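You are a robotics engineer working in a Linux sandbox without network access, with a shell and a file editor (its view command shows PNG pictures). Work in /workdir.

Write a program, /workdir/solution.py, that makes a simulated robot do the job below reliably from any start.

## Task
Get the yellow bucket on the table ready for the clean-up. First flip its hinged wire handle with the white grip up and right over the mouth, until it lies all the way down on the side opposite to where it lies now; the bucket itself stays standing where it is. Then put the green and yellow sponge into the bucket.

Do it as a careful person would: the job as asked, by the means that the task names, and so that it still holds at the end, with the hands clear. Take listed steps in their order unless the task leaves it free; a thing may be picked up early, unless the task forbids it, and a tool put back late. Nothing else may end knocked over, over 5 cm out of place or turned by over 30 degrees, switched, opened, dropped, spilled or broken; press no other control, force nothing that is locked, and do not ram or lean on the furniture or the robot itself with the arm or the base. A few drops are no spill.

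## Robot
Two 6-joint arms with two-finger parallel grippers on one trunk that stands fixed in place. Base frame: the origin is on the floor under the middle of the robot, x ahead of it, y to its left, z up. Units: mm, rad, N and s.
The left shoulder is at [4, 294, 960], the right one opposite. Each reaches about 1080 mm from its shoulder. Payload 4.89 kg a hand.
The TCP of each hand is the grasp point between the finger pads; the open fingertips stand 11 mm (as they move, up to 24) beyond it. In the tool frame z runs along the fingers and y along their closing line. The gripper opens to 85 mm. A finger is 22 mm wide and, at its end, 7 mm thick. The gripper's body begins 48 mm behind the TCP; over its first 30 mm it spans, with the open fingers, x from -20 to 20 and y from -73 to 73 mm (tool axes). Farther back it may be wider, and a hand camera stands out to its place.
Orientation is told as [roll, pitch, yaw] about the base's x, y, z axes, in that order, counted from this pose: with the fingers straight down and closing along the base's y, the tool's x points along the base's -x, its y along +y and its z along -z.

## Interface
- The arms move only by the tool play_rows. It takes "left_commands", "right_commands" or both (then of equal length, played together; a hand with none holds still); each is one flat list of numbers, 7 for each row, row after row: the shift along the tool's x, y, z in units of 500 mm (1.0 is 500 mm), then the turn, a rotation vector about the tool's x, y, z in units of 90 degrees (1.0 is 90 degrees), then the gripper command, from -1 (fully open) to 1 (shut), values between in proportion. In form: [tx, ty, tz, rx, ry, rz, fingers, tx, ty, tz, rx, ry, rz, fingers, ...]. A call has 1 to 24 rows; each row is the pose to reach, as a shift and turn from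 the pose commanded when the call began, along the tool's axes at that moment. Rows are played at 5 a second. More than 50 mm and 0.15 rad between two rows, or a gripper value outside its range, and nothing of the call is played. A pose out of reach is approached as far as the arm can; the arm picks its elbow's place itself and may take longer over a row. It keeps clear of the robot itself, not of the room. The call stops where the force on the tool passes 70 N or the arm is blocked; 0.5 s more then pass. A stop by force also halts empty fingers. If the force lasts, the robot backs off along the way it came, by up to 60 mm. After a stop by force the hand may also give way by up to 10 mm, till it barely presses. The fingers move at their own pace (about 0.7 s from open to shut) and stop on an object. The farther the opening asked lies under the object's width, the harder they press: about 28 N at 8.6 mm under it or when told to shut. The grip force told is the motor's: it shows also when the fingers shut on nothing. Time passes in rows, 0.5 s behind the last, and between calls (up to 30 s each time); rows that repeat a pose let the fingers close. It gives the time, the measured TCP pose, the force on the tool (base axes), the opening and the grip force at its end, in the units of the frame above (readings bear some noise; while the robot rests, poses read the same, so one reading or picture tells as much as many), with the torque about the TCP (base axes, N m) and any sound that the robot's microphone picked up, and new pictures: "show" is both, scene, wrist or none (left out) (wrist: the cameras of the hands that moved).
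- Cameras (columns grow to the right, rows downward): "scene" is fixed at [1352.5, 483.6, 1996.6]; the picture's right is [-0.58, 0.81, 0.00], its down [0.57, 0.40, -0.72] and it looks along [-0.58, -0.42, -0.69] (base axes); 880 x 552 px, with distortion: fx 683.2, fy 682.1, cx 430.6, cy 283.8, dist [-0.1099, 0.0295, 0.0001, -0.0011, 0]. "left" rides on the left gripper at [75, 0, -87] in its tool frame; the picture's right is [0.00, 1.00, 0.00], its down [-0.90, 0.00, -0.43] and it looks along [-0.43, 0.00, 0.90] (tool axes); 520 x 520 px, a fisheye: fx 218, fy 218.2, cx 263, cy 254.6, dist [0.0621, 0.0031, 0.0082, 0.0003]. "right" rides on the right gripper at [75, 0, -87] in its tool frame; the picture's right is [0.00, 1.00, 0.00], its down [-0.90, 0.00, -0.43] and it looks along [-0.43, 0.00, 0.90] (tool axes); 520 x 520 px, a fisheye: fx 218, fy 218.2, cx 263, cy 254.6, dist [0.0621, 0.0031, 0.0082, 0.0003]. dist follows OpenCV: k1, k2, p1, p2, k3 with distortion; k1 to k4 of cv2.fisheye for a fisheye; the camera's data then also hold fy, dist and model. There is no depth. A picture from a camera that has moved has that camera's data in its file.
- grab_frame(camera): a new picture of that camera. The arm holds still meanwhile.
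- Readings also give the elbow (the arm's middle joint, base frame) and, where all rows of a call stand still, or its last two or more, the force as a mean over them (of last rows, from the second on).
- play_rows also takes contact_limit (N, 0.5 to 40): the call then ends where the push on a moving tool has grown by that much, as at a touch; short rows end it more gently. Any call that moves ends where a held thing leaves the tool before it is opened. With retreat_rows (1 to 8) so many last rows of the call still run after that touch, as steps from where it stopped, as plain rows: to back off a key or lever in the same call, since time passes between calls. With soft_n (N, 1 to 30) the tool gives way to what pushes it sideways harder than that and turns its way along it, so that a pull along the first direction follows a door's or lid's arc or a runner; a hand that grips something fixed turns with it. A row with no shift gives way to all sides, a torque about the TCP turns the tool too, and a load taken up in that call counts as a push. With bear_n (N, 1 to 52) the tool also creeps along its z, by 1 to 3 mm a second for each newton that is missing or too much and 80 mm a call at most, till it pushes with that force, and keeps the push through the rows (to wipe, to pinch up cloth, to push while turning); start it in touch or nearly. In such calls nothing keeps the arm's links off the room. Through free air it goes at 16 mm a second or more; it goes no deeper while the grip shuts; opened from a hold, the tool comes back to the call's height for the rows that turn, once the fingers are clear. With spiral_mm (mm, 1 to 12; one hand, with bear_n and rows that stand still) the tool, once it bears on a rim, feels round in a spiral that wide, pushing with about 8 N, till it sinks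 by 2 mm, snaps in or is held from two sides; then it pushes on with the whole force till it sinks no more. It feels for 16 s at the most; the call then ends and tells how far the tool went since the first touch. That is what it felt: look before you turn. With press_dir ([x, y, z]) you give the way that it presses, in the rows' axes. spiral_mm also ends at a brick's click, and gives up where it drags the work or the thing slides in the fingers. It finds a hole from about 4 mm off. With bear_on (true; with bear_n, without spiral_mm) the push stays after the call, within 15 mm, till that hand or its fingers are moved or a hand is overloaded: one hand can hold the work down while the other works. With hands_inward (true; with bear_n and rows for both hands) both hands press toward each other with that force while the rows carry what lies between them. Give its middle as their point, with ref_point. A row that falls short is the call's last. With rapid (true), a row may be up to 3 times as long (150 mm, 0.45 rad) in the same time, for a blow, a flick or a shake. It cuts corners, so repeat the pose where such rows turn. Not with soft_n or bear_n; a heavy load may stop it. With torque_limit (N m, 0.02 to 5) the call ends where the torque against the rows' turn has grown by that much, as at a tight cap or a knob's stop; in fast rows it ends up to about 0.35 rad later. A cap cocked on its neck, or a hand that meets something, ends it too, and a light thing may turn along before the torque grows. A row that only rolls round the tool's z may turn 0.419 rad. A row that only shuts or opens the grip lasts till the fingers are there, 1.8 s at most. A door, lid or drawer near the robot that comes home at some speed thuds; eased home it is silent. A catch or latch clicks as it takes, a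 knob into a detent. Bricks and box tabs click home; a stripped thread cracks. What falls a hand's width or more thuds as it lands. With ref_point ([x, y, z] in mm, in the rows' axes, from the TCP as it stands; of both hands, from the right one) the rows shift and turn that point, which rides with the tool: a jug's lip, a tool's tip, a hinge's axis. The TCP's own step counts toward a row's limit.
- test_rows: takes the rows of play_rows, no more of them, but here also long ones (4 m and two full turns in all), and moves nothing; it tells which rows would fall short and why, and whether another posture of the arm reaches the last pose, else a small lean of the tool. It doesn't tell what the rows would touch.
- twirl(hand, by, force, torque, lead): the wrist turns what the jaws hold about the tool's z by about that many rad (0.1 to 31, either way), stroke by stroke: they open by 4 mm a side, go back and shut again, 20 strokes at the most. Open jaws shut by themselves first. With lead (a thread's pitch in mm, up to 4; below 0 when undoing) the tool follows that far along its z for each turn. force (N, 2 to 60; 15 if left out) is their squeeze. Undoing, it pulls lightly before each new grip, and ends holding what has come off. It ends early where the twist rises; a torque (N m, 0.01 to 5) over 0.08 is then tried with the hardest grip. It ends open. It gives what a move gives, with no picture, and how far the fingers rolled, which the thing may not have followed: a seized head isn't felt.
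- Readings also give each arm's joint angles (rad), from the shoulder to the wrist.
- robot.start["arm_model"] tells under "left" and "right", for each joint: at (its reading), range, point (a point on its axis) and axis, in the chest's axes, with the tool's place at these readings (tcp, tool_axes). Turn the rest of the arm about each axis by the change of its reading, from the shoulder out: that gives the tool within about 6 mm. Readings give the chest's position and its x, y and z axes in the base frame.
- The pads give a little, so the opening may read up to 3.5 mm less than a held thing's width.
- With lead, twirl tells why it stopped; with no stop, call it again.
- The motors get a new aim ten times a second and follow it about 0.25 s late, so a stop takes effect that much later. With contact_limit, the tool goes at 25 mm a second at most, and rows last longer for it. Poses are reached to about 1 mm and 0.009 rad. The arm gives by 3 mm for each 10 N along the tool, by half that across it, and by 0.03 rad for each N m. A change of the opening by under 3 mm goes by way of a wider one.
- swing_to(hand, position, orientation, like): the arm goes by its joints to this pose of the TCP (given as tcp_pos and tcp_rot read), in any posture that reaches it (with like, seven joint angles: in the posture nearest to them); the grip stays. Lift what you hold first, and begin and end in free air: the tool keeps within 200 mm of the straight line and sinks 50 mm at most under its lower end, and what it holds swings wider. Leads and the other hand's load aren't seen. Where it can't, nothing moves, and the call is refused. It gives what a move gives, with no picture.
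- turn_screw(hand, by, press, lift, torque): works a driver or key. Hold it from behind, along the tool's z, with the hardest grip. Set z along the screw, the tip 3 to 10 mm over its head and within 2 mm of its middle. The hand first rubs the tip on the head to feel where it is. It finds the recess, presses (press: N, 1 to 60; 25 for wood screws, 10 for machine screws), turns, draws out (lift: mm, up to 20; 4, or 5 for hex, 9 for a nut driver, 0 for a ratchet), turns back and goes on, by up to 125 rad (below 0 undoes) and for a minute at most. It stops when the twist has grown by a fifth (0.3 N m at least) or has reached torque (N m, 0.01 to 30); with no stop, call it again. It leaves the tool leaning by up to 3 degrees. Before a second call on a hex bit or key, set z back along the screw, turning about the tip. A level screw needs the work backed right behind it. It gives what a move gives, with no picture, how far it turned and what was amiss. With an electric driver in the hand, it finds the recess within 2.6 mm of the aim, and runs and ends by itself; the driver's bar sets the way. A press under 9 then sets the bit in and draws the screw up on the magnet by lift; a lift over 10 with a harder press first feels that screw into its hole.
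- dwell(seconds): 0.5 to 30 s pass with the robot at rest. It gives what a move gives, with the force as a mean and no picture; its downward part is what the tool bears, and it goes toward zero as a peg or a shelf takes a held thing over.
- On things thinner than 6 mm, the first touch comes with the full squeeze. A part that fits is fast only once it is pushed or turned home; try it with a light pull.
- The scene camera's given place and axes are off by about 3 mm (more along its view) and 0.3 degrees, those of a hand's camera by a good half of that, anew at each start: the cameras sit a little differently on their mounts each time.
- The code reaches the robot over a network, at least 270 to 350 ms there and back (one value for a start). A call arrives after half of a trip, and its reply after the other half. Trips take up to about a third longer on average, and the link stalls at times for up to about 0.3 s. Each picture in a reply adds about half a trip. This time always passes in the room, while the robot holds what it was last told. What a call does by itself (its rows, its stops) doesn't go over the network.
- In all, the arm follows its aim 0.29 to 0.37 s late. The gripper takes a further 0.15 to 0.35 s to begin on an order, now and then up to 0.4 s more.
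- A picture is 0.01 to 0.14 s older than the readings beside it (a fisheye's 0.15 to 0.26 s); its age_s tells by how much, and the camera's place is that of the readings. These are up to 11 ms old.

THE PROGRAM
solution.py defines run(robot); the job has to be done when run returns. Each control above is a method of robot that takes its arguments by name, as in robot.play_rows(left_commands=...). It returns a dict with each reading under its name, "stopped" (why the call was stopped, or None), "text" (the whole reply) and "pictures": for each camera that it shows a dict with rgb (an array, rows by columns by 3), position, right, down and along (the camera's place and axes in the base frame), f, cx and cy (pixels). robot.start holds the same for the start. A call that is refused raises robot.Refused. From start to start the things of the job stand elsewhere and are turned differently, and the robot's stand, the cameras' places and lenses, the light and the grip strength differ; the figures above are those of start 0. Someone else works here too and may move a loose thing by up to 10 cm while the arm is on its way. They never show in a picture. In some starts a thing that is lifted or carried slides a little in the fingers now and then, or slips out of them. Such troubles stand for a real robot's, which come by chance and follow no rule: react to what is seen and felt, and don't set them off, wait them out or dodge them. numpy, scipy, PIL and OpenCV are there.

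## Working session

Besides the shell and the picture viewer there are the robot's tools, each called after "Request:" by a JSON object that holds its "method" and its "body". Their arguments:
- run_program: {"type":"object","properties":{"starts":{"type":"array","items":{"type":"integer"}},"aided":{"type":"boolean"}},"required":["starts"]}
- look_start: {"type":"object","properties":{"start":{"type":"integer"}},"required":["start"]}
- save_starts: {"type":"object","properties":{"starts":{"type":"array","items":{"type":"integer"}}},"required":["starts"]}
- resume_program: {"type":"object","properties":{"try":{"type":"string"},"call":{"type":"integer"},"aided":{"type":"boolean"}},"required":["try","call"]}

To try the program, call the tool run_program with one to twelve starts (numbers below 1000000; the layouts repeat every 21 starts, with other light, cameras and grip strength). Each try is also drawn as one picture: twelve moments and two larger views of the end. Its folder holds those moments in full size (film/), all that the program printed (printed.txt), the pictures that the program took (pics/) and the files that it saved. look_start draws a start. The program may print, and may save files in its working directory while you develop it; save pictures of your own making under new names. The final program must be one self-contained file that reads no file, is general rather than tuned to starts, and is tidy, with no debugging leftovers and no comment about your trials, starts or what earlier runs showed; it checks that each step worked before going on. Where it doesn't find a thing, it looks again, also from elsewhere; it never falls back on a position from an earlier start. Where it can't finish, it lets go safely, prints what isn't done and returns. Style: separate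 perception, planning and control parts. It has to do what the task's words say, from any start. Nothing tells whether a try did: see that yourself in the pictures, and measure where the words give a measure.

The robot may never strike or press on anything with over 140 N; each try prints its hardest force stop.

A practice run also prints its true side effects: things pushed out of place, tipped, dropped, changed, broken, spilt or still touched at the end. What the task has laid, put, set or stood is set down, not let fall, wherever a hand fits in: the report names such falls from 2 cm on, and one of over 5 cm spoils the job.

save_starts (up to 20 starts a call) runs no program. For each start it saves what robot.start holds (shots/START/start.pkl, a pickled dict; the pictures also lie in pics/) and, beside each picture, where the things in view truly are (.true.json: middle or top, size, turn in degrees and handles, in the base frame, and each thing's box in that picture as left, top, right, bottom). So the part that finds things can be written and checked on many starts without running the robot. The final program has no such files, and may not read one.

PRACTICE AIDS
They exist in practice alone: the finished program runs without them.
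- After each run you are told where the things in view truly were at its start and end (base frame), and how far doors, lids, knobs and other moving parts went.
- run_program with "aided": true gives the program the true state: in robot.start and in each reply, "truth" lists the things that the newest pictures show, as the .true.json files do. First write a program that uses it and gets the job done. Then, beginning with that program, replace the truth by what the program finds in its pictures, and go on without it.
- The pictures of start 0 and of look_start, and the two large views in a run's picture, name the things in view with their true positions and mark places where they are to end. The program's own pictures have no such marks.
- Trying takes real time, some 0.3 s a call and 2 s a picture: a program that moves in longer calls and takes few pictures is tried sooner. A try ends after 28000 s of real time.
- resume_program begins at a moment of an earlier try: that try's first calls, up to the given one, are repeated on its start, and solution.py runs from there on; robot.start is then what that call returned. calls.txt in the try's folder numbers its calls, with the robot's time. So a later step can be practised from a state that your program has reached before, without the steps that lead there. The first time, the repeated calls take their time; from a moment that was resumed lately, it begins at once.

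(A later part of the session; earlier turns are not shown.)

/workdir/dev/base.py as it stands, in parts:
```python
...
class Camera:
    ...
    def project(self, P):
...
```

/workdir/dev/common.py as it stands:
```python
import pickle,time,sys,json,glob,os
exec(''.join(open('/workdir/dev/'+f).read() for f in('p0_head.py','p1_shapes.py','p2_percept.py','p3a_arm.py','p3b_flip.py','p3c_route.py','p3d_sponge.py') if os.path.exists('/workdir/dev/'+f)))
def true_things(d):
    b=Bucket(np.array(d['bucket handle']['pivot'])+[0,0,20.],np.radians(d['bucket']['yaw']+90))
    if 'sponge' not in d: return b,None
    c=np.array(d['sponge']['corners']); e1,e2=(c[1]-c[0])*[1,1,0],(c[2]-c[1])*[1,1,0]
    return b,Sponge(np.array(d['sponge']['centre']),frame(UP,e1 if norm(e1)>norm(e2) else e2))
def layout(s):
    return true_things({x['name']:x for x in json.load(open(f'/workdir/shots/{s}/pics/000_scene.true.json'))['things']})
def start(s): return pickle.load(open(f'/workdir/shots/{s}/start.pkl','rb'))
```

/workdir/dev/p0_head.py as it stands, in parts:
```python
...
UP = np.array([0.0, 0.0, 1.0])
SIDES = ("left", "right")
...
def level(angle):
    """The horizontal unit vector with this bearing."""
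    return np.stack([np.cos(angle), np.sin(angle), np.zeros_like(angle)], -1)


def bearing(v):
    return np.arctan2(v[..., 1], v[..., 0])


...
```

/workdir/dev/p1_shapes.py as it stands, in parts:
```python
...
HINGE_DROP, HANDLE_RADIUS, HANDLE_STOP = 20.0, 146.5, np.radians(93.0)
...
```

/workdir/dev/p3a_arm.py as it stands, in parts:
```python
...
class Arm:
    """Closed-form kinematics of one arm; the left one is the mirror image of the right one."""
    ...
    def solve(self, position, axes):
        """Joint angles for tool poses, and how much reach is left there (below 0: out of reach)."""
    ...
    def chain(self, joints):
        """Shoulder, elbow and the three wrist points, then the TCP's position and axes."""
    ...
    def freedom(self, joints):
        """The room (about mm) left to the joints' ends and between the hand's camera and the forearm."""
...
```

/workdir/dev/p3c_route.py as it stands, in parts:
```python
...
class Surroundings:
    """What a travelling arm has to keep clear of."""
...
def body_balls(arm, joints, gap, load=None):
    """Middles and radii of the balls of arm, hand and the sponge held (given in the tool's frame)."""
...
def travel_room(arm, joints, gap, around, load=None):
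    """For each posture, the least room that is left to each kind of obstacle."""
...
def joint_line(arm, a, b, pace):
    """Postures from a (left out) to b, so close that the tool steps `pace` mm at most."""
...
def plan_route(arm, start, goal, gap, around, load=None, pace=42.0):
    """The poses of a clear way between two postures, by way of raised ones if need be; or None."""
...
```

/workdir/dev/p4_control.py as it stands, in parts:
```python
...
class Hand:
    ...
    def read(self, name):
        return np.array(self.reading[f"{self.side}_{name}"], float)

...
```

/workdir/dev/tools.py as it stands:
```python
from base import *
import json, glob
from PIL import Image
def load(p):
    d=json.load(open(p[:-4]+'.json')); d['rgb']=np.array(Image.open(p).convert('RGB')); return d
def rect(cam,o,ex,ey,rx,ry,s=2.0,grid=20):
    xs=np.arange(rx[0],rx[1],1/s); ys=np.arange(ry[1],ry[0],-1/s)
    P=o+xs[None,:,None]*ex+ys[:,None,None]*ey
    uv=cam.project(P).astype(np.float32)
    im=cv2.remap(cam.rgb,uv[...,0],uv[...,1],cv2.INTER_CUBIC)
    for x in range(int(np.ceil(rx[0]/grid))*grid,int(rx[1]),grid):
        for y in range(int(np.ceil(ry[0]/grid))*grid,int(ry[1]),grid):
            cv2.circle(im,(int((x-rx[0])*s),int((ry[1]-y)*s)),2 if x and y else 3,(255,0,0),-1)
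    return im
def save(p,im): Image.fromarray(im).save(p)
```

Request:
{"method": "run_program", "body": {"starts": [22,23,24,25,26,27,28], "aided": true}}

```text
start 22: the program ran to its end; ended at 139 s after 63 calls; force stops 0; side effects: none; picture: runs/015_start22/film.png
truly, at the start (base frame, mm): bucket handle middle [972.0, -8.0, 1018.0], turned to 93.0 degrees (shut 93.0, open -93.0); sponge middle [667.0, 148.0, 796.0]; bucket middle [902.0, -121.0, 912.0], turned 148.0 degrees
truly, at the end (base frame, mm): bucket handle middle [829.0, -234.0, 1018.0], turned to -93.0 degrees (shut 93.0, open -93.0); sponge middle [881.0, -135.0, 831.0]; bucket middle [902.0, -123.0, 912.0], turned 147.0 degrees
truly, parts that move: bucket handle turns from 93 (shut) to -93 (open) degrees: 93 at the start, -93 to 93 on the way, -93 at the end
 [667.0, 148.0, 796.0] 812.0
look t 52.4 gap 85.3 0.0 F [-0.4 -0.4 -0.6] | [902.0, -123.0, 912.0] 147.0 -93.0 | [667.0, 148.0, 796.0] 812.0
scene t 48.2 gap 85.4 0.0 F [-0.6 -0.7 -0.2] | [902.0, -123.0, 912.0] 147.0 -93.0 | [667.0, 148.0, 796.0] 812.0
hover t 66.1 gap 85.4 0.0 F [-0.2 -0.6 -0.7] | [902.0, -123.0, 912.0] 147.0 -93.0 | [667.0, 148.0, 796.0] 812.0
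down t 68.3 gap 85.4 0.1 F [ 0.9  0.3 -0.4] | [902.0, -123.0, 912.0] 147.0 -93.0 | [667.0, 148.0, 796.0] 812.0
closed t 70.8 gap 37.0 8.3 F [-2.3 -1.2  3.7] | [902.0, -123.0, 912.0] 147.0 -93.0 | [670.0, 150.0, 796.0] 813.0
lifted t 72.8 gap 37.1 6.6 F [-0.4  0.1 -0.8] | [902.0, -123.0, 912.0] 147.0 -93.0 | [670.0, 151.0, 870.0] 888.0
rolled t 79.1 gap 37.1 7.2 F [ 0.   1.1 -1. ] | [902.0, -123.0, 912.0] 147.0 -93.0 | [673.0, 149.0, 873.0] 921.0
None [-0.7 -0.6 -0.1]
stood t 82.2 gap 37.1 6.8 F [1.1 0.2 2.9] | [902.0, -123.0, 912.0] 147.0 -93.0 | [673.0, 149.0, 825.0] 872.0
open t 85.0 gap 85.3 0.1 F [ 0.1 -1.4  0.1] | [902.0, -123.0, 912.0] 147.0 -93.0 | [672.0, 148.0, 827.0] 875.0
back t 86.8 gap 85.3 0.0 F [-0.1  0.4  0. ] | [902.0, -123.0, 912.0] 147.0 -93.0 | [672.0, 148.0, 827.0] 875.0
scene_back t 86.8 gap 85.3 0.0 F [-0.1  0.4  0. ] | [902.0, -123.0, 912.0] 147.0 -93.0 | [672.0, 148.0, 827.0] 875.0
{'name': 'sponge', 'centre': [672.0, 148.0, 827.0], 'corners': [[679.0, 182.0, 795.0], [649.0, 174.0, 860.0], [665.0, 113.0, 861.0], [696.0, 121.0, 793.0]], 'top_z': 875.0}
hover2 t 103.5 gap 85.3 0.0 F [0.4 0.5 0.7] | [902.0, -123.0, 912.0] 147.0 -93.0 | [672.0, 148.0, 827.0] 875.0
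down2 t 105.9 gap 85.3 0.0 F [ 0.  -0.6 -0.7] | [902.0, -123.0, 912.0] 147.0 -93.0 | [672.0, 148.0, 827.0] 875.0
closed2 t 108.3 gap 20.2 7.0 F [-1.1  0.1  0.4] | [902.0, -123.0, 912.0] 147.0 -93.0 | [672.0, 148.0, 827.0] 874.0
lifted2 t 110.2 gap 20.2 6.9 F [-0.5  0.1  0.3] | [902.0, -123.0, 912.0] 147.0 -93.0 | [674.0, 149.0, 906.0] 954.0
over t 120.5 gap 20.2 7.1 F [-0.6  0.5 -0.7] | [902.0, -123.0, 912.0] 147.0 -93.0 | [913.0, -120.0, 1144.0] 1196.0
0 None [0.5 0.3 0.2]
floor t 126.4 gap 20.2 6.8 F [ 0.1 -0.2  0.2] | [902.0, -123.0, 912.0] 147.0 -93.0 | [881.0, -135.0, 831.0] 879.0
released t 128.4 gap 47.9 0.1 F [-0.3  0.2 -0.6] | [902.0, -123.0, 912.0] 147.0 -93.0 | [881.0, -135.0, 831.0] 879.0
out t 132.9 gap 47.9 0.1 F [ 0.  -0.1 -0.9] | [902.0, -123.0, 912.0] 147.0 -93.0 | [881.0, -135.0, 831.0] 879.0
look t 138.4 gap 85.0 0.0 F [0.  0.8 1.1] | [902.0, -123.0, 912.0] 147.0 -93.0 | [881.0, -135.0, 831.0] 879.0

start 23: the program crashed; ended at 43 s after 17 calls; force stops 0; side effects: none; picture: runs/015_start23/film.png
truly, at the start (base frame, mm): bucket handle middle [909.0, 1.0, 1018.0], turned to 93.0 degrees (shut 93.0, open -93.0); sponge middle [396.0, 277.0, 796.0]; bucket middle [876.0, -128.0, 912.0], turned 166.0 degrees
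truly, at the end (base frame, mm): bucket handle middle [843.0, -257.0, 1018.0], turned to -93.0 degrees (shut 93.0, open -93.0); sponge middle [396.0, 277.0, 796.0]; bucket middle [877.0, -129.0, 912.0], turned 165.0 degrees
truly, parts that move: bucket handle turns from 93 (shut) to -93 (open) degrees: 93 at the start, -93 to 93 on the way, -93 at the end
look t 7.4 gap 84.9 0.0 F [-0.6 -0.3  0. ] | [876.0, -128.0, 912.0] 166.0 93.0 | [396.0, 277.0, 796.0] 812.0
standoff t 20.7 gap 76.5 0.0 F [-0.3  0.2 -0.6] | [876.0, -128.0, 912.0] 166.0 93.0 | [396.0, 277.0, 796.0] 812.0
scene_standoff t 20.7 gap 76.5 0.0 F [-0.3  0.2 -0.6] | [876.0, -128.0, 912.0] 166.0 93.0 | [396.0, 277.0, 796.0] 812.0
entered t 24.1 gap 76.5 0.0 F [ 0.1 -0.6  0.8] | [876.0, -128.0, 912.0] 166.0 93.0 | [396.0, 277.0, 796.0] 812.0
crown t 30.2 gap 46.1 0.0 F [-0.4 -0.7 -0.2] | [877.0, -129.0, 912.0] 165.0 6.2 | [396.0, 277.0, 796.0] 812.0
end t 38.7 gap 77.0 0.0 F [ 0.8 -1.   0.6] | [877.0, -129.0, 912.0] 165.0 -93.0 | [396.0, 277.0, 796.0] 812.0
left t 41.2 gap 77.0 0.1 F [ 0.8 -0.4 -0.1] | [877.0, -129.0, 912.0] 165.0 -93.0 | [396.0, 277.0, 796.0] 812.0
scene_left t 41.2 gap 77.0 0.1 F [ 0.8 -0.4 -0.1] | [877.0, -129.0, 912.0] 165.0 -93.0 | [396.0, 277.0, 796.0] 812.0
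Traceback (most recent call last):
  File "solution.py", line 732, in run
    look(); pic(h,'scene','scene'); sp=true_sponge(T)
    ~~~~^^
  File "solution.py", line 723, in look
    A,q=plan_looks(arms,b,b.top,185,np.arange(200,421,20.0))[0]; h=H[A.side]; travel(h,q); pic(h,'look')
                                                                              ~~~~~~^^^^^
  File "solution.py", line 714, in travel
    route(o,np.r_[-0.7,o.home[1:]],MAX_GAP); st['parked'].add(o.side)
    ~~~~~^^^^^^^^^^^^^^^^^^^^^^^^^^^^^^^^^^
  File "solution.py", line 709, in route
    if w is None: raise Trouble('no route')
                  ^^^^^^^^^^^^^^^^^^^^^^^^^
<run_path>.Trouble: no route

start 24: the program ran to its end; ended at 130 s after 61 calls; force stops 0; side effects: none; picture: runs/015_start24/film.png
truly, at the start (base frame, mm): bucket handle middle [947.0, 36.0, 1018.0], turned to 93.0 degrees (shut 93.0, open -93.0); sponge middle [530.0, 105.0, 796.0]; bucket middle [864.0, -68.0, 912.0], turned 141.0 degrees
truly, at the end (base frame, mm): bucket handle middle [780.0, -172.0, 1018.0], turned to -93.0 degrees (shut 93.0, open -93.0); sponge middle [840.0, -75.0, 831.0]; bucket middle [864.0, -70.0, 912.0], turned 140.0 degrees
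truly, parts that move: bucket handle turns from 93 (shut) to -93 (open) degrees: 93 at the start, -93 to 93 on the way, -93 at the end
 812.0
scene t 48.6 gap 85.1 0.0 F [-0.5  0.8 -0.2] | [864.0, -70.0, 912.0] 140.0 -93.0 | [530.0, 105.0, 796.0] 812.0
hover t 61.9 gap 85.2 0.0 F [ 0.1 -0.1 -0.4] | [864.0, -70.0, 912.0] 140.0 -93.0 | [530.0, 105.0, 796.0] 812.0
down t 64.2 gap 85.2 0.1 F [-0.5  0.8  0.5] | [864.0, -70.0, 912.0] 140.0 -93.0 | [530.0, 105.0, 796.0] 812.0
closed t 66.5 gap 37.5 7.1 F [-1.6  0.7  3.8] | [864.0, -70.0, 912.0] 140.0 -93.0 | [534.0, 105.0, 796.0] 813.0
lifted t 68.5 gap 37.2 5.6 F [0.2 0.  0.6] | [864.0, -70.0, 912.0] 140.0 -93.0 | [535.0, 103.0, 870.0] 888.0
rolled t 74.6 gap 37.2 6.5 F [ 0.6 -0.7 -0.2] | [864.0, -70.0, 912.0] 140.0 -93.0 | [535.0, 107.0, 871.0] 919.0
stopped in row 1 (right hand): the force on the tool changed by as much as was asked; the commanded pose now lies on the row's line, as far along as the tool got [-0.3 -0.2  2.5]
stood t 78.2 gap 37.2 6.2 F [ 0.2 -0.1  1.1] | [864.0, -70.0, 912.0] 140.0 -93.0 | [536.0, 107.0, 826.0] 873.0
open t 80.9 gap 85.0 0.0 F [ 0.4  0.5 -0.2] | [864.0, -70.0, 912.0] 140.0 -93.0 | [535.0, 107.0, 827.0] 875.0
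back t 82.5 gap 85.0 0.0 F [ 0.5 -0.5  0.6] | [864.0, -70.0, 912.0] 140.0 -93.0 | [535.0, 107.0, 827.0] 875.0
scene_back t 82.5 gap 85.0 0.0 F [ 0.5 -0.5  0.6] | [864.0, -70.0, 912.0] 140.0 -93.0 | [535.0, 107.0, 827.0] 875.0
{'name': 'sponge', 'centre': [535.0, 107.0, 827.0], 'corners': [[542.0, 141.0, 795.0], [511.0, 134.0, 860.0], [527.0, 72.0, 861.0], [558.0, 80.0, 793.0]], 'top_z': 875.0}
hover2 t 90.8 gap 85.0 0.1 F [ 0.1 -0.1 -0.1] | [864.0, -70.0, 912.0] 140.0 -93.0 | [535.0, 107.0, 827.0] 875.0
down2 t 93.2 gap 85.0 0.1 F [-0.2  0.2  0.4] | [864.0, -70.0, 912.0] 140.0 -93.0 | [535.0, 107.0, 827.0] 875.0
closed2 t 95.7 gap 20.3 7.1 F [ 0.  -0.4  0.8] | [864.0, -70.0, 912.0] 140.0 -93.0 | [535.0, 107.0, 827.0] 874.0
lifted2 t 97.8 gap 20.3 7.3 F [ 0.5 -0.4 -0.3] | [864.0, -70.0, 912.0] 140.0 -93.0 | [536.0, 108.0, 906.0] 954.0
over t 109.2 gap 20.3 7.2 F [ 0.1 -0.2 -0.2] | [864.0, -70.0, 912.0] 140.0 -93.0 | [884.0, -50.0, 1145.0] 1200.0
0 None [ 0.4 -0.  -1. ]
floor t 114.9 gap 20.3 7.0 F [-0.1  0.6  1. ] | [864.0, -70.0, 912.0] 140.0 -93.0 | [840.0, -74.0, 831.0] 878.0
released t 117.2 gap 47.8 0.0 F [-0.3  0.6 -0.7] | [864.0, -70.0, 912.0] 140.0 -93.0 | [840.0, -75.0, 831.0] 879.0
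out t 121.7 gap 47.8 0.1 F [-0.8  0.  -0.1] | [864.0, -70.0, 912.0] 140.0 -93.0 | [840.0, -75.0, 831.0] 879.0
look t 129.5 gap 85.1 0.0 F [0.5 0.  0.8] | [864.0, -70.0, 912.0] 140.0 -93.0 | [840.0, -75.0, 831.0] 879.0

start 25: the program ran to its end; ended at 140 s after 63 calls; force stops 0; side effects: none; picture: runs/015_start25/film.png
truly, at the start (base frame, mm): bucket handle middle [772.0, -172.0, 1018.0], turned to 93.0 degrees (shut 93.0, open -93.0); sponge middle [560.0, 317.0, 796.0]; bucket middle [839.0, -57.0, 912.0], turned -30.0 degrees
truly, at the end (base frame, mm): bucket handle middle [905.0, 60.0, 1018.0], turned to -93.0 degrees (shut 93.0, open -93.0); sponge middle [820.0, -35.0, 831.0]; bucket middle [840.0, -56.0, 912.0], turned -29.0 degrees
truly, parts that move: bucket handle turns from 93 (shut) to -93 (open) degrees: 93 at the start, -93 to 93 on the way, -93 at the end
812.0
scene t 47.5 gap 85.2 0.1 F [-0.3  0.3 -0.5] | [840.0, -56.0, 912.0] -29.0 -93.0 | [560.0, 317.0, 796.0] 812.0
hover t 62.3 gap 85.2 0.1 F [-0.1 -0.1  0.2] | [840.0, -56.0, 912.0] -29.0 -93.0 | [560.0, 317.0, 796.0] 812.0
down t 64.6 gap 85.2 0.0 F [ 0.1  0.5 -0.2] | [840.0, -56.0, 912.0] -29.0 -93.0 | [560.0, 317.0, 796.0] 812.0
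closed t 67.1 gap 38.5 7.5 F [-1.6  0.2  4.1] | [840.0, -56.0, 912.0] -29.0 -93.0 | [563.0, 315.0, 796.0] 813.0
lifted t 69.2 gap 38.2 5.9 F [ 0.8 -0.2 -0.7] | [840.0, -56.0, 912.0] -29.0 -93.0 | [564.0, 315.0, 869.0] 887.0
rolled t 74.5 gap 37.6 5.7 F [-0.3 -0.8  0.9] | [840.0, -56.0, 912.0] -29.0 -93.0 | [564.0, 323.0, 871.0] 919.0
stopped in row 1 (left hand): the force on the tool changed by as much as was asked; the commanded pose now lies on the row's line, as far along as the tool got [-0.6  0.1  2.1]
stood t 78.0 gap 38.0 5.7 F [ 0.2 -0.5  2.8] | [840.0, -56.0, 912.0] -29.0 -93.0 | [564.0, 323.0, 826.0] 873.0
open t 80.3 gap 85.3 0.1 F [ 0.1 -0.3 -0.2] | [840.0, -56.0, 912.0] -29.0 -93.0 | [563.0, 322.0, 827.0] 875.0
back t 82.2 gap 85.3 0.1 F [-0.3 -0.5 -0.6] | [840.0, -56.0, 912.0] -29.0 -93.0 | [563.0, 322.0, 828.0] 875.0
scene_back t 82.2 gap 85.3 0.1 F [-0.3 -0.5 -0.6] | [840.0, -56.0, 912.0] -29.0 -93.0 | [563.0, 322.0, 828.0] 875.0
{'name': 'sponge', 'centre': [563.0, 322.0, 828.0], 'corners': [[596.0, 310.0, 795.0], [552.0, 355.0, 793.0], [530.0, 334.0, 862.0], [575.0, 289.0, 861.0]], 'top_z': 875.0}
hover2 t 89.7 gap 85.3 0.0 F [-0.2 -0.1 -0.1] | [840.0, -56.0, 912.0] -29.0 -93.0 | [563.0, 322.0, 828.0] 875.0
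down2 t 92.1 gap 85.3 0.0 F [0.3 0.2 0.5] | [840.0, -56.0, 912.0] -29.0 -93.0 | [563.0, 322.0, 828.0] 875.0
closed2 t 95.2 gap 20.7 5.7 F [-0.3  0.4  0.3] | [840.0, -56.0, 912.0] -29.0 -93.0 | [563.0, 322.0, 827.0] 875.0
lifted2 t 97.1 gap 20.7 6.1 F [-0.8  0.7 -1.2] | [840.0, -56.0, 912.0] -29.0 -93.0 | [564.0, 323.0, 906.0] 954.0
over t 111.4 gap 20.7 6.7 F [ 0.2 -0.2  0.7] | [840.0, -56.0, 912.0] -29.0 -93.0 | [876.0, -47.0, 1145.0] 1200.0
0 None [ 0.6 -0.2  1.6]
floor t 117.4 gap 20.7 5.9 F [0.5 0.4 1. ] | [840.0, -56.0, 912.0] -29.0 -93.0 | [814.0, -33.0, 831.0] 878.0
released t 119.7 gap 48.3 0.0 F [-0.1 -0.2  0.1] | [840.0, -56.0, 912.0] -29.0 -93.0 | [820.0, -35.0, 831.0] 879.0
out t 124.4 gap 47.3 0.0 F [ 0.3 -0.1 -0.1] | [840.0, -56.0, 912.0] -29.0 -93.0 | [820.0, -35.0, 831.0] 879.0
look t 138.9 gap 85.3 0.0 F [ 0.3 -0.8 -0.2] | [840.0, -56.0, 912.0] -29.0 -93.0 | [820.0, -35.0, 831.0] 879.0

start 26: the program crashed; ended at 39 s after 16 calls; force stops 0; side effects: none; picture: runs/015_start26/film.png
truly, at the start (base frame, mm): bucket handle middle [862.0, -21.0, 1018.0], turned to 93.0 degrees (shut 93.0, open -93.0); sponge middle [561.0, 192.0, 796.0]; bucket middle [809.0, -143.0, 912.0], turned 157.0 degrees
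truly, at the end (base frame, mm): bucket handle middle [756.0, -266.0, 1018.0], turned to -93.0 degrees (shut 93.0, open -93.0); sponge middle [561.0, 192.0, 796.0]; bucket middle [810.0, -145.0, 912.0], turned 156.0 degrees
truly, parts that move: bucket handle turns from 93 (shut) to -93 (open) degrees: 93 at the start, -93 to 93 on the way, -93 at the end
look t 7.3 gap 85.0 0.1 F [ 0.  -0.3  0.1] | [809.0, -143.0, 912.0] 157.0 93.0 | [561.0, 192.0, 796.0] 812.0
standoff t 19.5 gap 76.3 0.0 F [ 0.4 -0.3 -0.6] | [809.0, -143.0, 912.0] 157.0 93.0 | [561.0, 192.0, 796.0] 812.0
scene_standoff t 19.5 gap 76.3 0.0 F [ 0.4 -0.3 -0.6] | [809.0, -143.0, 912.0] 157.0 93.0 | [561.0, 192.0, 796.0] 812.0
entered t 22.7 gap 76.3 0.2 F [-0.4 -0.4  0.2] | [809.0, -143.0, 912.0] 157.0 93.0 | [561.0, 192.0, 796.0] 812.0
crown t 28.6 gap 46.3 0.0 F [-0.5  0.2 -0.4] | [810.0, -145.0, 912.0] 156.0 7.5 | [561.0, 192.0, 796.0] 812.0
end t 35.2 gap 77.1 0.1 F [ 0.  -1.1 -0.8] | [810.0, -145.0, 912.0] 156.0 -93.0 | [561.0, 192.0, 796.0] 812.0
left t 37.7 gap 77.1 0.0 F [0.3 0.2 0.3] | [810.0, -145.0, 912.0] 156.0 -93.0 | [561.0, 192.0, 796.0] 812.0
scene_left t 37.7 gap 77.1 0.0 F [0.3 0.2 0.3] | [810.0, -145.0, 912.0] 156.0 -93.0 | [561.0, 192.0, 796.0] 812.0
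Traceback (most recent call last):
  File "solution.py", line 732, in run
    look(); pic(h,'scene','scene'); sp=true_sponge(T)
    ~~~~^^
  File "solution.py", line 723, in look
    A,q=plan_looks(arms,b,b.top,185,np.arange(200,421,20.0))[0]; h=H[A.side]; travel(h,q); pic(h,'look')
                                                                              ~~~~~~^^^^^
  File "solution.py", line 714, in travel
    route(o,np.r_[-0.7,o.home[1:]],MAX_GAP); st['parked'].add(o.side)
    ~~~~~^^^^^^^^^^^^^^^^^^^^^^^^^^^^^^^^^^
  File "solution.py", line 709, in route
    if w is None: raise Trouble('no route')
                  ^^^^^^^^^^^^^^^^^^^^^^^^^
<run_path>.Trouble: no route

start 27: the program crashed; ended at 60 s after 24 calls; force stops 0; side effects: none; picture: runs/015_start27/film.png
truly, at the start (base frame, mm): bucket handle middle [645.0, -183.0, 1018.0], turned to 93.0 degrees (shut 93.0, open -93.0); sponge middle [445.0, 166.0, 796.0]; bucket middle [711.0, -68.0, 912.0], turned -30.0 degrees
truly, at the end (base frame, mm): bucket handle middle [777.0, 48.0, 1018.0], turned to -93.0 degrees (shut 93.0, open -93.0); sponge middle [445.0, 166.0, 796.0]; bucket middle [712.0, -68.0, 912.0], turned -29.0 degrees; wooden stir stick middle [567.0, 338.0, 781.0], turned -48.0 degrees; wooden stir stick middle [578.0, 366.0, 781.0], turned -41.0 degrees; bamboo swirl stick middle [746.0, 181.0, 782.0], turned -42.0 degrees; cup of blue pearl paint middle [637.0, 476.0, 816.0], turned 150.0 degrees
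truly, parts that move: bucket handle turns from 93 (shut) to -93 (open) degrees: 93 at the start, -93 to 93 on the way, -93 at the end
look t 6.3 gap 85.2 0.0 F [-0.3  0.3 -1. ] | [711.0, -68.0, 912.0] -30.0 93.0 | [445.0, 166.0, 796.0] 812.0
standoff t 22.5 gap 76.4 0.0 F [ 0.2 -0.4 -1.2] | [711.0, -68.0, 912.0] -30.0 93.0 | [445.0, 166.0, 796.0] 812.0
scene_standoff t 22.5 gap 76.4 0.0 F [ 0.2 -0.4 -1.2] | [711.0, -68.0, 912.0] -30.0 93.0 | [445.0, 166.0, 796.0] 812.0
entered t 25.8 gap 76.4 0.1 F [ 0.9 -1.   0.2] | [711.0, -68.0, 912.0] -30.0 93.0 | [445.0, 166.0, 796.0] 812.0
crown t 31.7 gap 46.6 0.0 F [ 0.6 -0.5  0. ] | [713.0, -68.0, 912.0] -29.0 7.5 | [445.0, 166.0, 796.0] 812.0
end t 38.5 gap 76.5 0.0 F [0.2 0.3 0.1] | [712.0, -68.0, 912.0] -29.0 -93.0 | [445.0, 166.0, 796.0] 812.0
left t 41.0 gap 76.5 0.0 F [-0.4  0.  -0.1] | [712.0, -68.0, 912.0] -29.0 -93.0 | [445.0, 166.0, 796.0] 812.0
scene_left t 41.0 gap 76.5 0.0 F [-0.4  0.  -0.1] | [712.0, -68.0, 912.0] -29.0 -93.0 | [445.0, 166.0, 796.0] 812.0
look t 51.4 gap 85.2 0.1 F [ 0.2  0.1 -0.3] | [712.0, -68.0, 912.0] -29.0 -93.0 | [445.0, 166.0, 796.0] 812.0
scene t 47.1 gap 85.4 0.1 F [ 0.2 -0.6 -0.1] | [712.0, -68.0, 912.0] -29.0 -93.0 | [445.0, 166.0, 796.0] 812.0
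hover t 58.1 gap 85.2 0.0 F [ 0.4 -0.4 -0.1] | [712.0, -68.0, 912.0] -29.0 -93.0 | [445.0, 166.0, 796.0] 812.0
Traceback (most recent call last):
  File "solution.py", line 742, in run
    h.go(straight(h.aim,(p.position,p.axes,MAX_GAP),25)); pic(h,'down')
    ~~~~^^^^^^^^^^^^^^^^^^^^^^^^^^^^^^^^^^^^^^^^^^^^^^^^
  File "solution.py", line 678, in go
    raise Trouble(f"{self.side} hand: {failure}")
<run_path>.Trouble: right hand: the arm fell short of its aim

start 28: the program ran to its end; ended at 107 s after 56 calls; force stops 0; side effects: none; picture: runs/015_start28/film.png
truly, at the start (base frame, mm): bucket handle middle [1001.0, -363.0, 1018.0], turned to 93.0 degrees (shut 93.0, open -93.0); sponge middle [646.0, -31.0, 796.0]; bucket middle [904.0, -273.0, 912.0], turned 47.0 degrees
truly, at the end (base frame, mm): bucket handle middle [804.0, -183.0, 1018.0], turned to -93.0 degrees (shut 93.0, open -93.0); sponge middle [870.0, -285.0, 831.0]; bucket middle [905.0, -270.0, 912.0], turned 49.0 degrees
truly, parts that move: bucket handle turns from 93 (shut) to -93 (open) degrees: 93 at the start, -93 to 93 on the way, -93 at the end
.0] 812.0
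scene t 40.4 gap 85.2 0.2 F [-0.5  0.3 -0.4] | [905.0, -270.0, 912.0] 49.0 -93.0 | [646.0, -31.0, 796.0] 812.0
hover t 46.5 gap 85.2 0.1 F [-0.4 -0.9  0.4] | [905.0, -270.0, 912.0] 49.0 -93.0 | [646.0, -31.0, 796.0] 812.0
down t 48.8 gap 85.2 0.1 F [-0.1  0.7  0.3] | [905.0, -270.0, 912.0] 49.0 -93.0 | [646.0, -31.0, 796.0] 812.0
closed t 51.4 gap 38.8 7.7 F [0.2 1.2 3.8] | [905.0, -270.0, 912.0] 49.0 -93.0 | [647.0, -34.0, 796.0] 813.0
lifted t 53.3 gap 38.4 6.1 F [ 0.2 -0.3  0.1] | [905.0, -270.0, 912.0] 49.0 -93.0 | [647.0, -37.0, 869.0] 888.0
rolled t 58.9 gap 38.4 5.6 F [ 0.4 -0.2 -0.3] | [905.0, -270.0, 912.0] 49.0 -93.0 | [652.0, -33.0, 872.0] 920.0
stopped in row 1 (right hand): the force on the tool changed by as much as was asked; the commanded pose now lies on the row's line, as far along as the tool got [-0.5 -0.7  1.6]
stood t 62.5 gap 38.4 5.9 F [ 0.7 -0.4  2.3] | [905.0, -270.0, 912.0] 49.0 -93.0 | [652.0, -33.0, 825.0] 872.0
open t 64.8 gap 85.1 0.1 F [0.6 0.2 0. ] | [905.0, -270.0, 912.0] 49.0 -93.0 | [651.0, -33.0, 827.0] 875.0
back t 66.5 gap 85.1 0.2 F [-0.1  0.3 -0.4] | [905.0, -270.0, 912.0] 49.0 -93.0 | [651.0, -33.0, 827.0] 875.0
scene_back t 66.5 gap 85.1 0.2 F [-0.1  0.3 -0.4] | [905.0, -270.0, 912.0] 49.0 -93.0 | [651.0, -33.0, 827.0] 875.0
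{'name': 'sponge', 'centre': [651.0, -33.0, 827.0], 'corners': [[675.0, -7.0, 795.0], [644.0, 2.0, 860.0], [627.0, -59.0, 861.0], [658.0, -67.0, 793.0]], 'top_z': 875.0}
hover2 t 74.8 gap 85.1 0.0 F [ 0.   0.4 -0.2] | [905.0, -270.0, 912.0] 49.0 -93.0 | [651.0, -33.0, 827.0] 875.0
down2 t 77.1 gap 85.1 0.1 F [-0.2  0.6  0.3] | [905.0, -270.0, 912.0] 49.0 -93.0 | [651.0, -33.0, 827.0] 875.0
closed2 t 79.6 gap 20.9 6.5 F [-0.6  0.5  1.1] | [905.0, -270.0, 912.0] 49.0 -93.0 | [652.0, -33.0, 827.0] 874.0
lifted2 t 81.5 gap 20.9 6.3 F [0.4 0.9 0.3] | [905.0, -270.0, 912.0] 49.0 -93.0 | [652.0, -34.0, 906.0] 954.0
over t 86.7 gap 20.9 7.0 F [-0.7  0.1 -0.7] | [905.0, -270.0, 912.0] 49.0 -93.0 | [912.0, -262.0, 1145.0] 1199.0
0 None [ 0.9  1.  -1.5]
floor t 92.4 gap 20.9 6.4 F [-0.1 -0.6  0.3] | [905.0, -270.0, 912.0] 49.0 -93.0 | [875.0, -285.0, 833.0] 882.0
released t 94.5 gap 47.6 0.0 F [ 0.5 -0.6  0.1] | [905.0, -270.0, 912.0] 49.0 -93.0 | [870.0, -285.0, 831.0] 879.0
out t 99.1 gap 47.6 0.2 F [ 0.5 -0.8 -0.5] | [905.0, -270.0, 912.0] 49.0 -93.0 | [870.0, -285.0, 831.0] 879.0
look t 106.7 gap 85.3 0.1 F [-0.6  0.9  0.1] | [905.0, -270.0, 912.0] 49.0 -93.0 | [870.0, -285.0, 831.0] 879.0
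```

View /workdir/runs/015_start27/film.png

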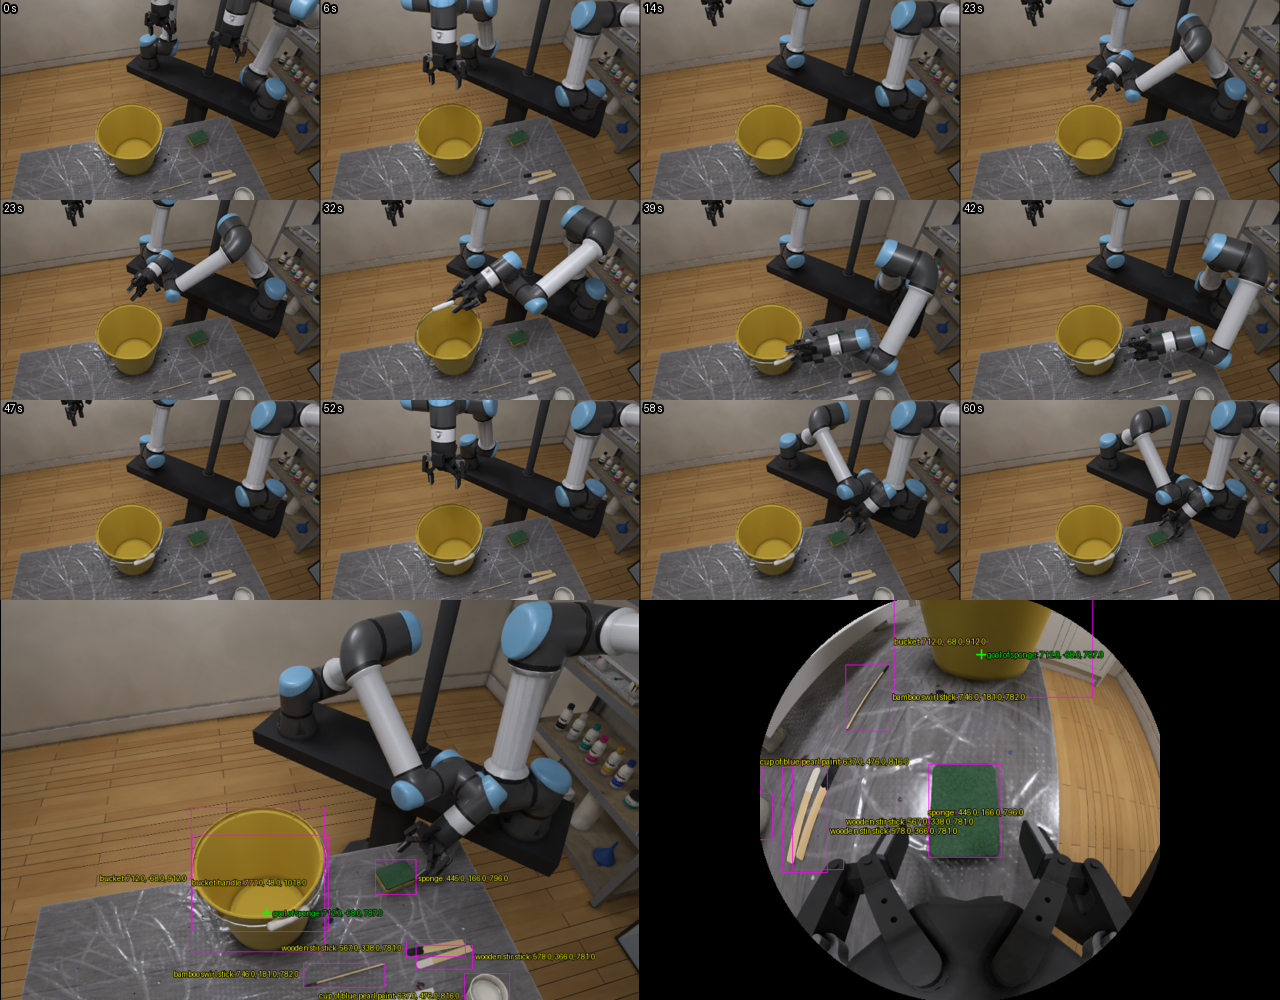

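```bash
cd /workdir; tail -4 runs/015_start27/calls.txt | cut -c1-900; mkdir -p data; for s in 22 23 24 25 26 27 28; do cp runs/015_start$s/data.pkl data/a$s.pkl; done; ls -la data
cat > dev/t_route.py <<'E'
exec(open('/workdir/dev/common.py').read())
np.set_printoptions(precision=2,suppress=True,linewidth=170)
def records(f):
    out=[]
    with open(f,'rb') as fh:
        while True:
            try: r=pickle.load(fh)
            except EOFError: return out
            r['pic']['rgb']=cv2.imdecode(r['pic']['rgb'],1); out.append(r)
st=start(6); arms={k:Arm(st,k) for k in SIDES}
for s in (23,26):
    r=records(f'/workdir/data/a{s}.pkl')[-1]; b,_=true_things(r['truth']); A=arms[r['side']]; o=arms['left' if r['side']=='right' else 'right']
    q0=A.solve(*r['pose'])[0]; s0=start(s%21)
    home=lambda a:np.r_[-0.7,a.solve(np.array(s0[a.side+'_tcp_pos']),np.diag([-1.,1,-1]))[0][1:]]
    ar=Surroundings(b,-HANDLE_STOP,body_balls(o,home(o),85))
    print(s,A.side,q0,home(A),r['pose'][0],r['pose'][1][:,2]); print(travel_room(A,np.array([q0,home(A)]),85,ar), travel_room(A,q0,77,ar))
    for g in (85,77): 
        w=plan_route(A,q0,home(A),g,ar); print(g,w and len(w))
    p,R=r['pose']
    for up,back in [(60, 0), (140, 0), (120, 100), (250, 50), (250, 200), (400, 100), (400, 300)]:
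        q,re=A.solve(p+up*UP-back*level(bearing(p-A.base)),R)
        print(up,back,re.round(),q,travel_room(A,joint_line(A,q0,q,15),85,ar).min(0),travel_room(A,joint_line(A,q,home(A),15),85,ar).min(0))
r=records('/workdir/data/a27.pkl')[-1]; A=arms[r['side']]
for dz in (0,-40,-80):
    q=A.solve(r['pose'][0]+dz*UP,r['pose'][1])[0]; print(q,A.freedom(q),*A.chain(q)[:6])
E
python3 dev/t_route.py
```

```text
21 52.1 s grab_frame
22 58.1 s play_rows
23 58.4 s grab_frame
24 60.2 s play_rows
total 55972
drwxr-xr-x 2 agent agent     4096 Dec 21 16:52 .
drwxr-xr-x 8 agent agent     4096 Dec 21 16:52 ..
-rw-r--r-- 1 agent agent 11886247 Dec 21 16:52 a22.pkl
-rw-r--r-- 1 agent agent  3466436 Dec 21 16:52 a23.pkl
-rw-r--r-- 1 agent agent 11296170 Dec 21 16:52 a24.pkl
-rw-r--r-- 1 agent agent 11042790 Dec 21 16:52 a25.pkl
-rw-r--r-- 1 agent agent  3693348 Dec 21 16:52 a26.pkl
-rw-r--r-- 1 agent agent  4751449 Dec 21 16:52 a27.pkl
-rw-r--r-- 1 agent agent 11158768 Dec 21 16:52 a28.pkl
23 left [ 0.73  1.06  0.93  3.26  1.94 -1.89] [-0.7  -0.19  1.25  1.06  1.57  0.36] [ 753.  -265.7 1041. ] [ 0.9  -0.33 -0.27]
[[ 16.17  63.45 203.37 324.76 126.27]
 [336.85 433.1  169.71 580.52 169.46]] [ 14.08  63.45 203.37 324.76 126.27]
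85 None
77 None
60 0 80.0 [ 0.73  0.99  0.89  3.16  1.94 -1.89] [  9.52  75.44 198.08 301.77 126.27] [ 18.13 131.37 169.71 306.58 106.93]
140 0 63.0 [ 0.73  0.93  0.79  3.    1.94 -1.89] [  8.98  77.41 193.16 267.15 126.27] [ 89.73 210.61 169.71 274.86 106.94]
120 100 166.0 [ 0.73  0.69  1.3   3.26  1.93 -1.89] [  9.75  75.79 177.57 316.22 126.34] [ 85.16 190.64 169.71 328.74 107.47]
250 50 74.0 [ 0.73  0.74  0.86  2.87  1.94 -1.89] [  8.95  77.68 179.63 266.21 126.29] [198.76 319.19 169.71 277.92 107.18]
250 200 210.0 [ 0.72  0.35  1.47  3.09  1.93 -1.89] [  9.12  77.24 174.28 304.57 126.35] [223.49 318.89 169.71 331.37 108.21]
400 100 43.0 [ 0.73  0.63  0.65  2.56  1.93 -1.89] [  8.7   78.37 175.27 260.44 126.3 ] [276.62 361.07 169.71 282.08 107.48]
400 300 196.0 [ 0.7   0.08  1.42  2.77  1.91 -1.9 ] [  8.75  77.75 144.55 291.94 126.36] [335.85 433.1  152.42 360.16 109.24]
26 left [ 0.86  1.02  1.06  3.4   2.24 -1.52] [-0.7  -0.13  1.33  1.2   1.57  0.46] [ 666.  -263.5 1046.2] [ 0.97 -0.17 -0.19]
[[ 29.44  46.56 155.26 277.17  79.88]
 [336.85 388.6  189.36 585.21 178.81]] [ 25.97  46.56 155.26 277.17  79.88]
85 None
77 None
60 0 105.0 [ 0.86  0.95  1.03  3.3   2.24 -1.52] [ 25.23  58.56 150.77 246.81  79.88] [ 20.17 113.73 155.8  253.36  74.64]
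140 0 90.0 [ 0.86  0.87  0.95  3.15  2.24 -1.52] [ 24.88  60.52 146.67 208.13  79.88] [ 91.79 192.86 151.64 217.56  74.64]
120 100 192.0 [ 0.87  0.65  1.4   3.38  2.24 -1.52] [ 26.04  58.86 139.71 262.02  79.62] [ 87.85 172.98 144.85 275.71  74.39]
250 50 102.0 [ 0.86  0.68  1.01  3.02  2.24 -1.52] [ 25.01  60.8  140.13 203.81  79.76] [195.89 301.48 145.06 219.94  74.52]
250 200 236.0 [ 0.87  0.32  1.56  3.2   2.25 -1.51] [ 25.65  60.34 131.51 247.1   79.26] [219.74 301.36 140.29 288.31  74.03]
400 100 71.0 [ 0.87  0.54  0.84  2.71  2.24 -1.52] [ 24.89  61.49 139.88 195.36  79.62] [272.84 381.4  147.   223.96  74.38]
400 300 221.0 [ 0.88  0.03  1.51  2.87  2.25 -1.51] [ 25.43  60.9   62.42 228.89  78.74] [336.85 388.6   72.56 310.05  73.52]
[ 1.09  0.74  1.37  1.99  2.35 -1.4 ] 35.680039260424465 [ -62.22 -356.03  960.  ] [ 186.9  -162.   1273.26] [ 342.55  136.07 1071.73] [ 229.99  194.85 1071.73] [ 275.94  282.85 1059.65] [416.7 185.8 888.2]
[ 1.09  0.79  1.39  2.06  2.35 -1.4 ] 35.68003926042441 [ -62.22 -356.03  960.  ] [ 194.3  -147.83 1257.81] [ 342.55  136.07 1031.73] [ 229.99  194.85 1031.73] [ 275.94  282.85 1019.65] [416.7 185.8 848.2]
[ 1.09  0.85  1.4   2.13  2.35 -1.4 ] 35.68003926042441 [ -62.22 -356.03  960.  ] [ 202.03 -133.02 1239.79] [342.55 136.07 991.73] [229.99 194.85 991.73] [275.94 282.85 979.65] [416.7 185.8 808.2]
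```

```bash
cd /workdir/dev; cat > /tmp/pl.py <<'E'
import sys; sys.path.insert(0,'/workdir/dev')
from tools import *
ims=[]
for s in (0,12,20,5):
    cam=Camera(load(f'/workdir/shots/{s}/pics/000_scene.png'))
    im=cam.rgb.copy(); im=np.clip(im*1.8,0,255).astype(np.uint8)
    for z in (860,):
        P=np.array([[-50,-530,z],[170,-530,z],[170,530,z],[-50,530,z]],float)
        cv2.polylines(im,[cam.project(P).round().astype(np.int32)],True,(255,0,0),1)
    for y in (-420,420):
        for z in (860,960):
            cv2.circle(im,tuple(cam.project(np.array([60,y,z])).round().astype(int)),3,(255,255,0),-1)
    for x,c in ((-30,(0,255,0)),(0,(0,0,255))):
        cv2.polylines(im,[cam.project(np.array([[x,0,860],[x,0,1500.]])).round().astype(np.int32)],False,c,1)
    ims.append(im)
save('/tmp/pl.png',np.vstack([np.hstack(ims[:2]),np.hstack(ims[2:])]))
E
python3 /tmp/pl.py
```

```text
(no output)
```

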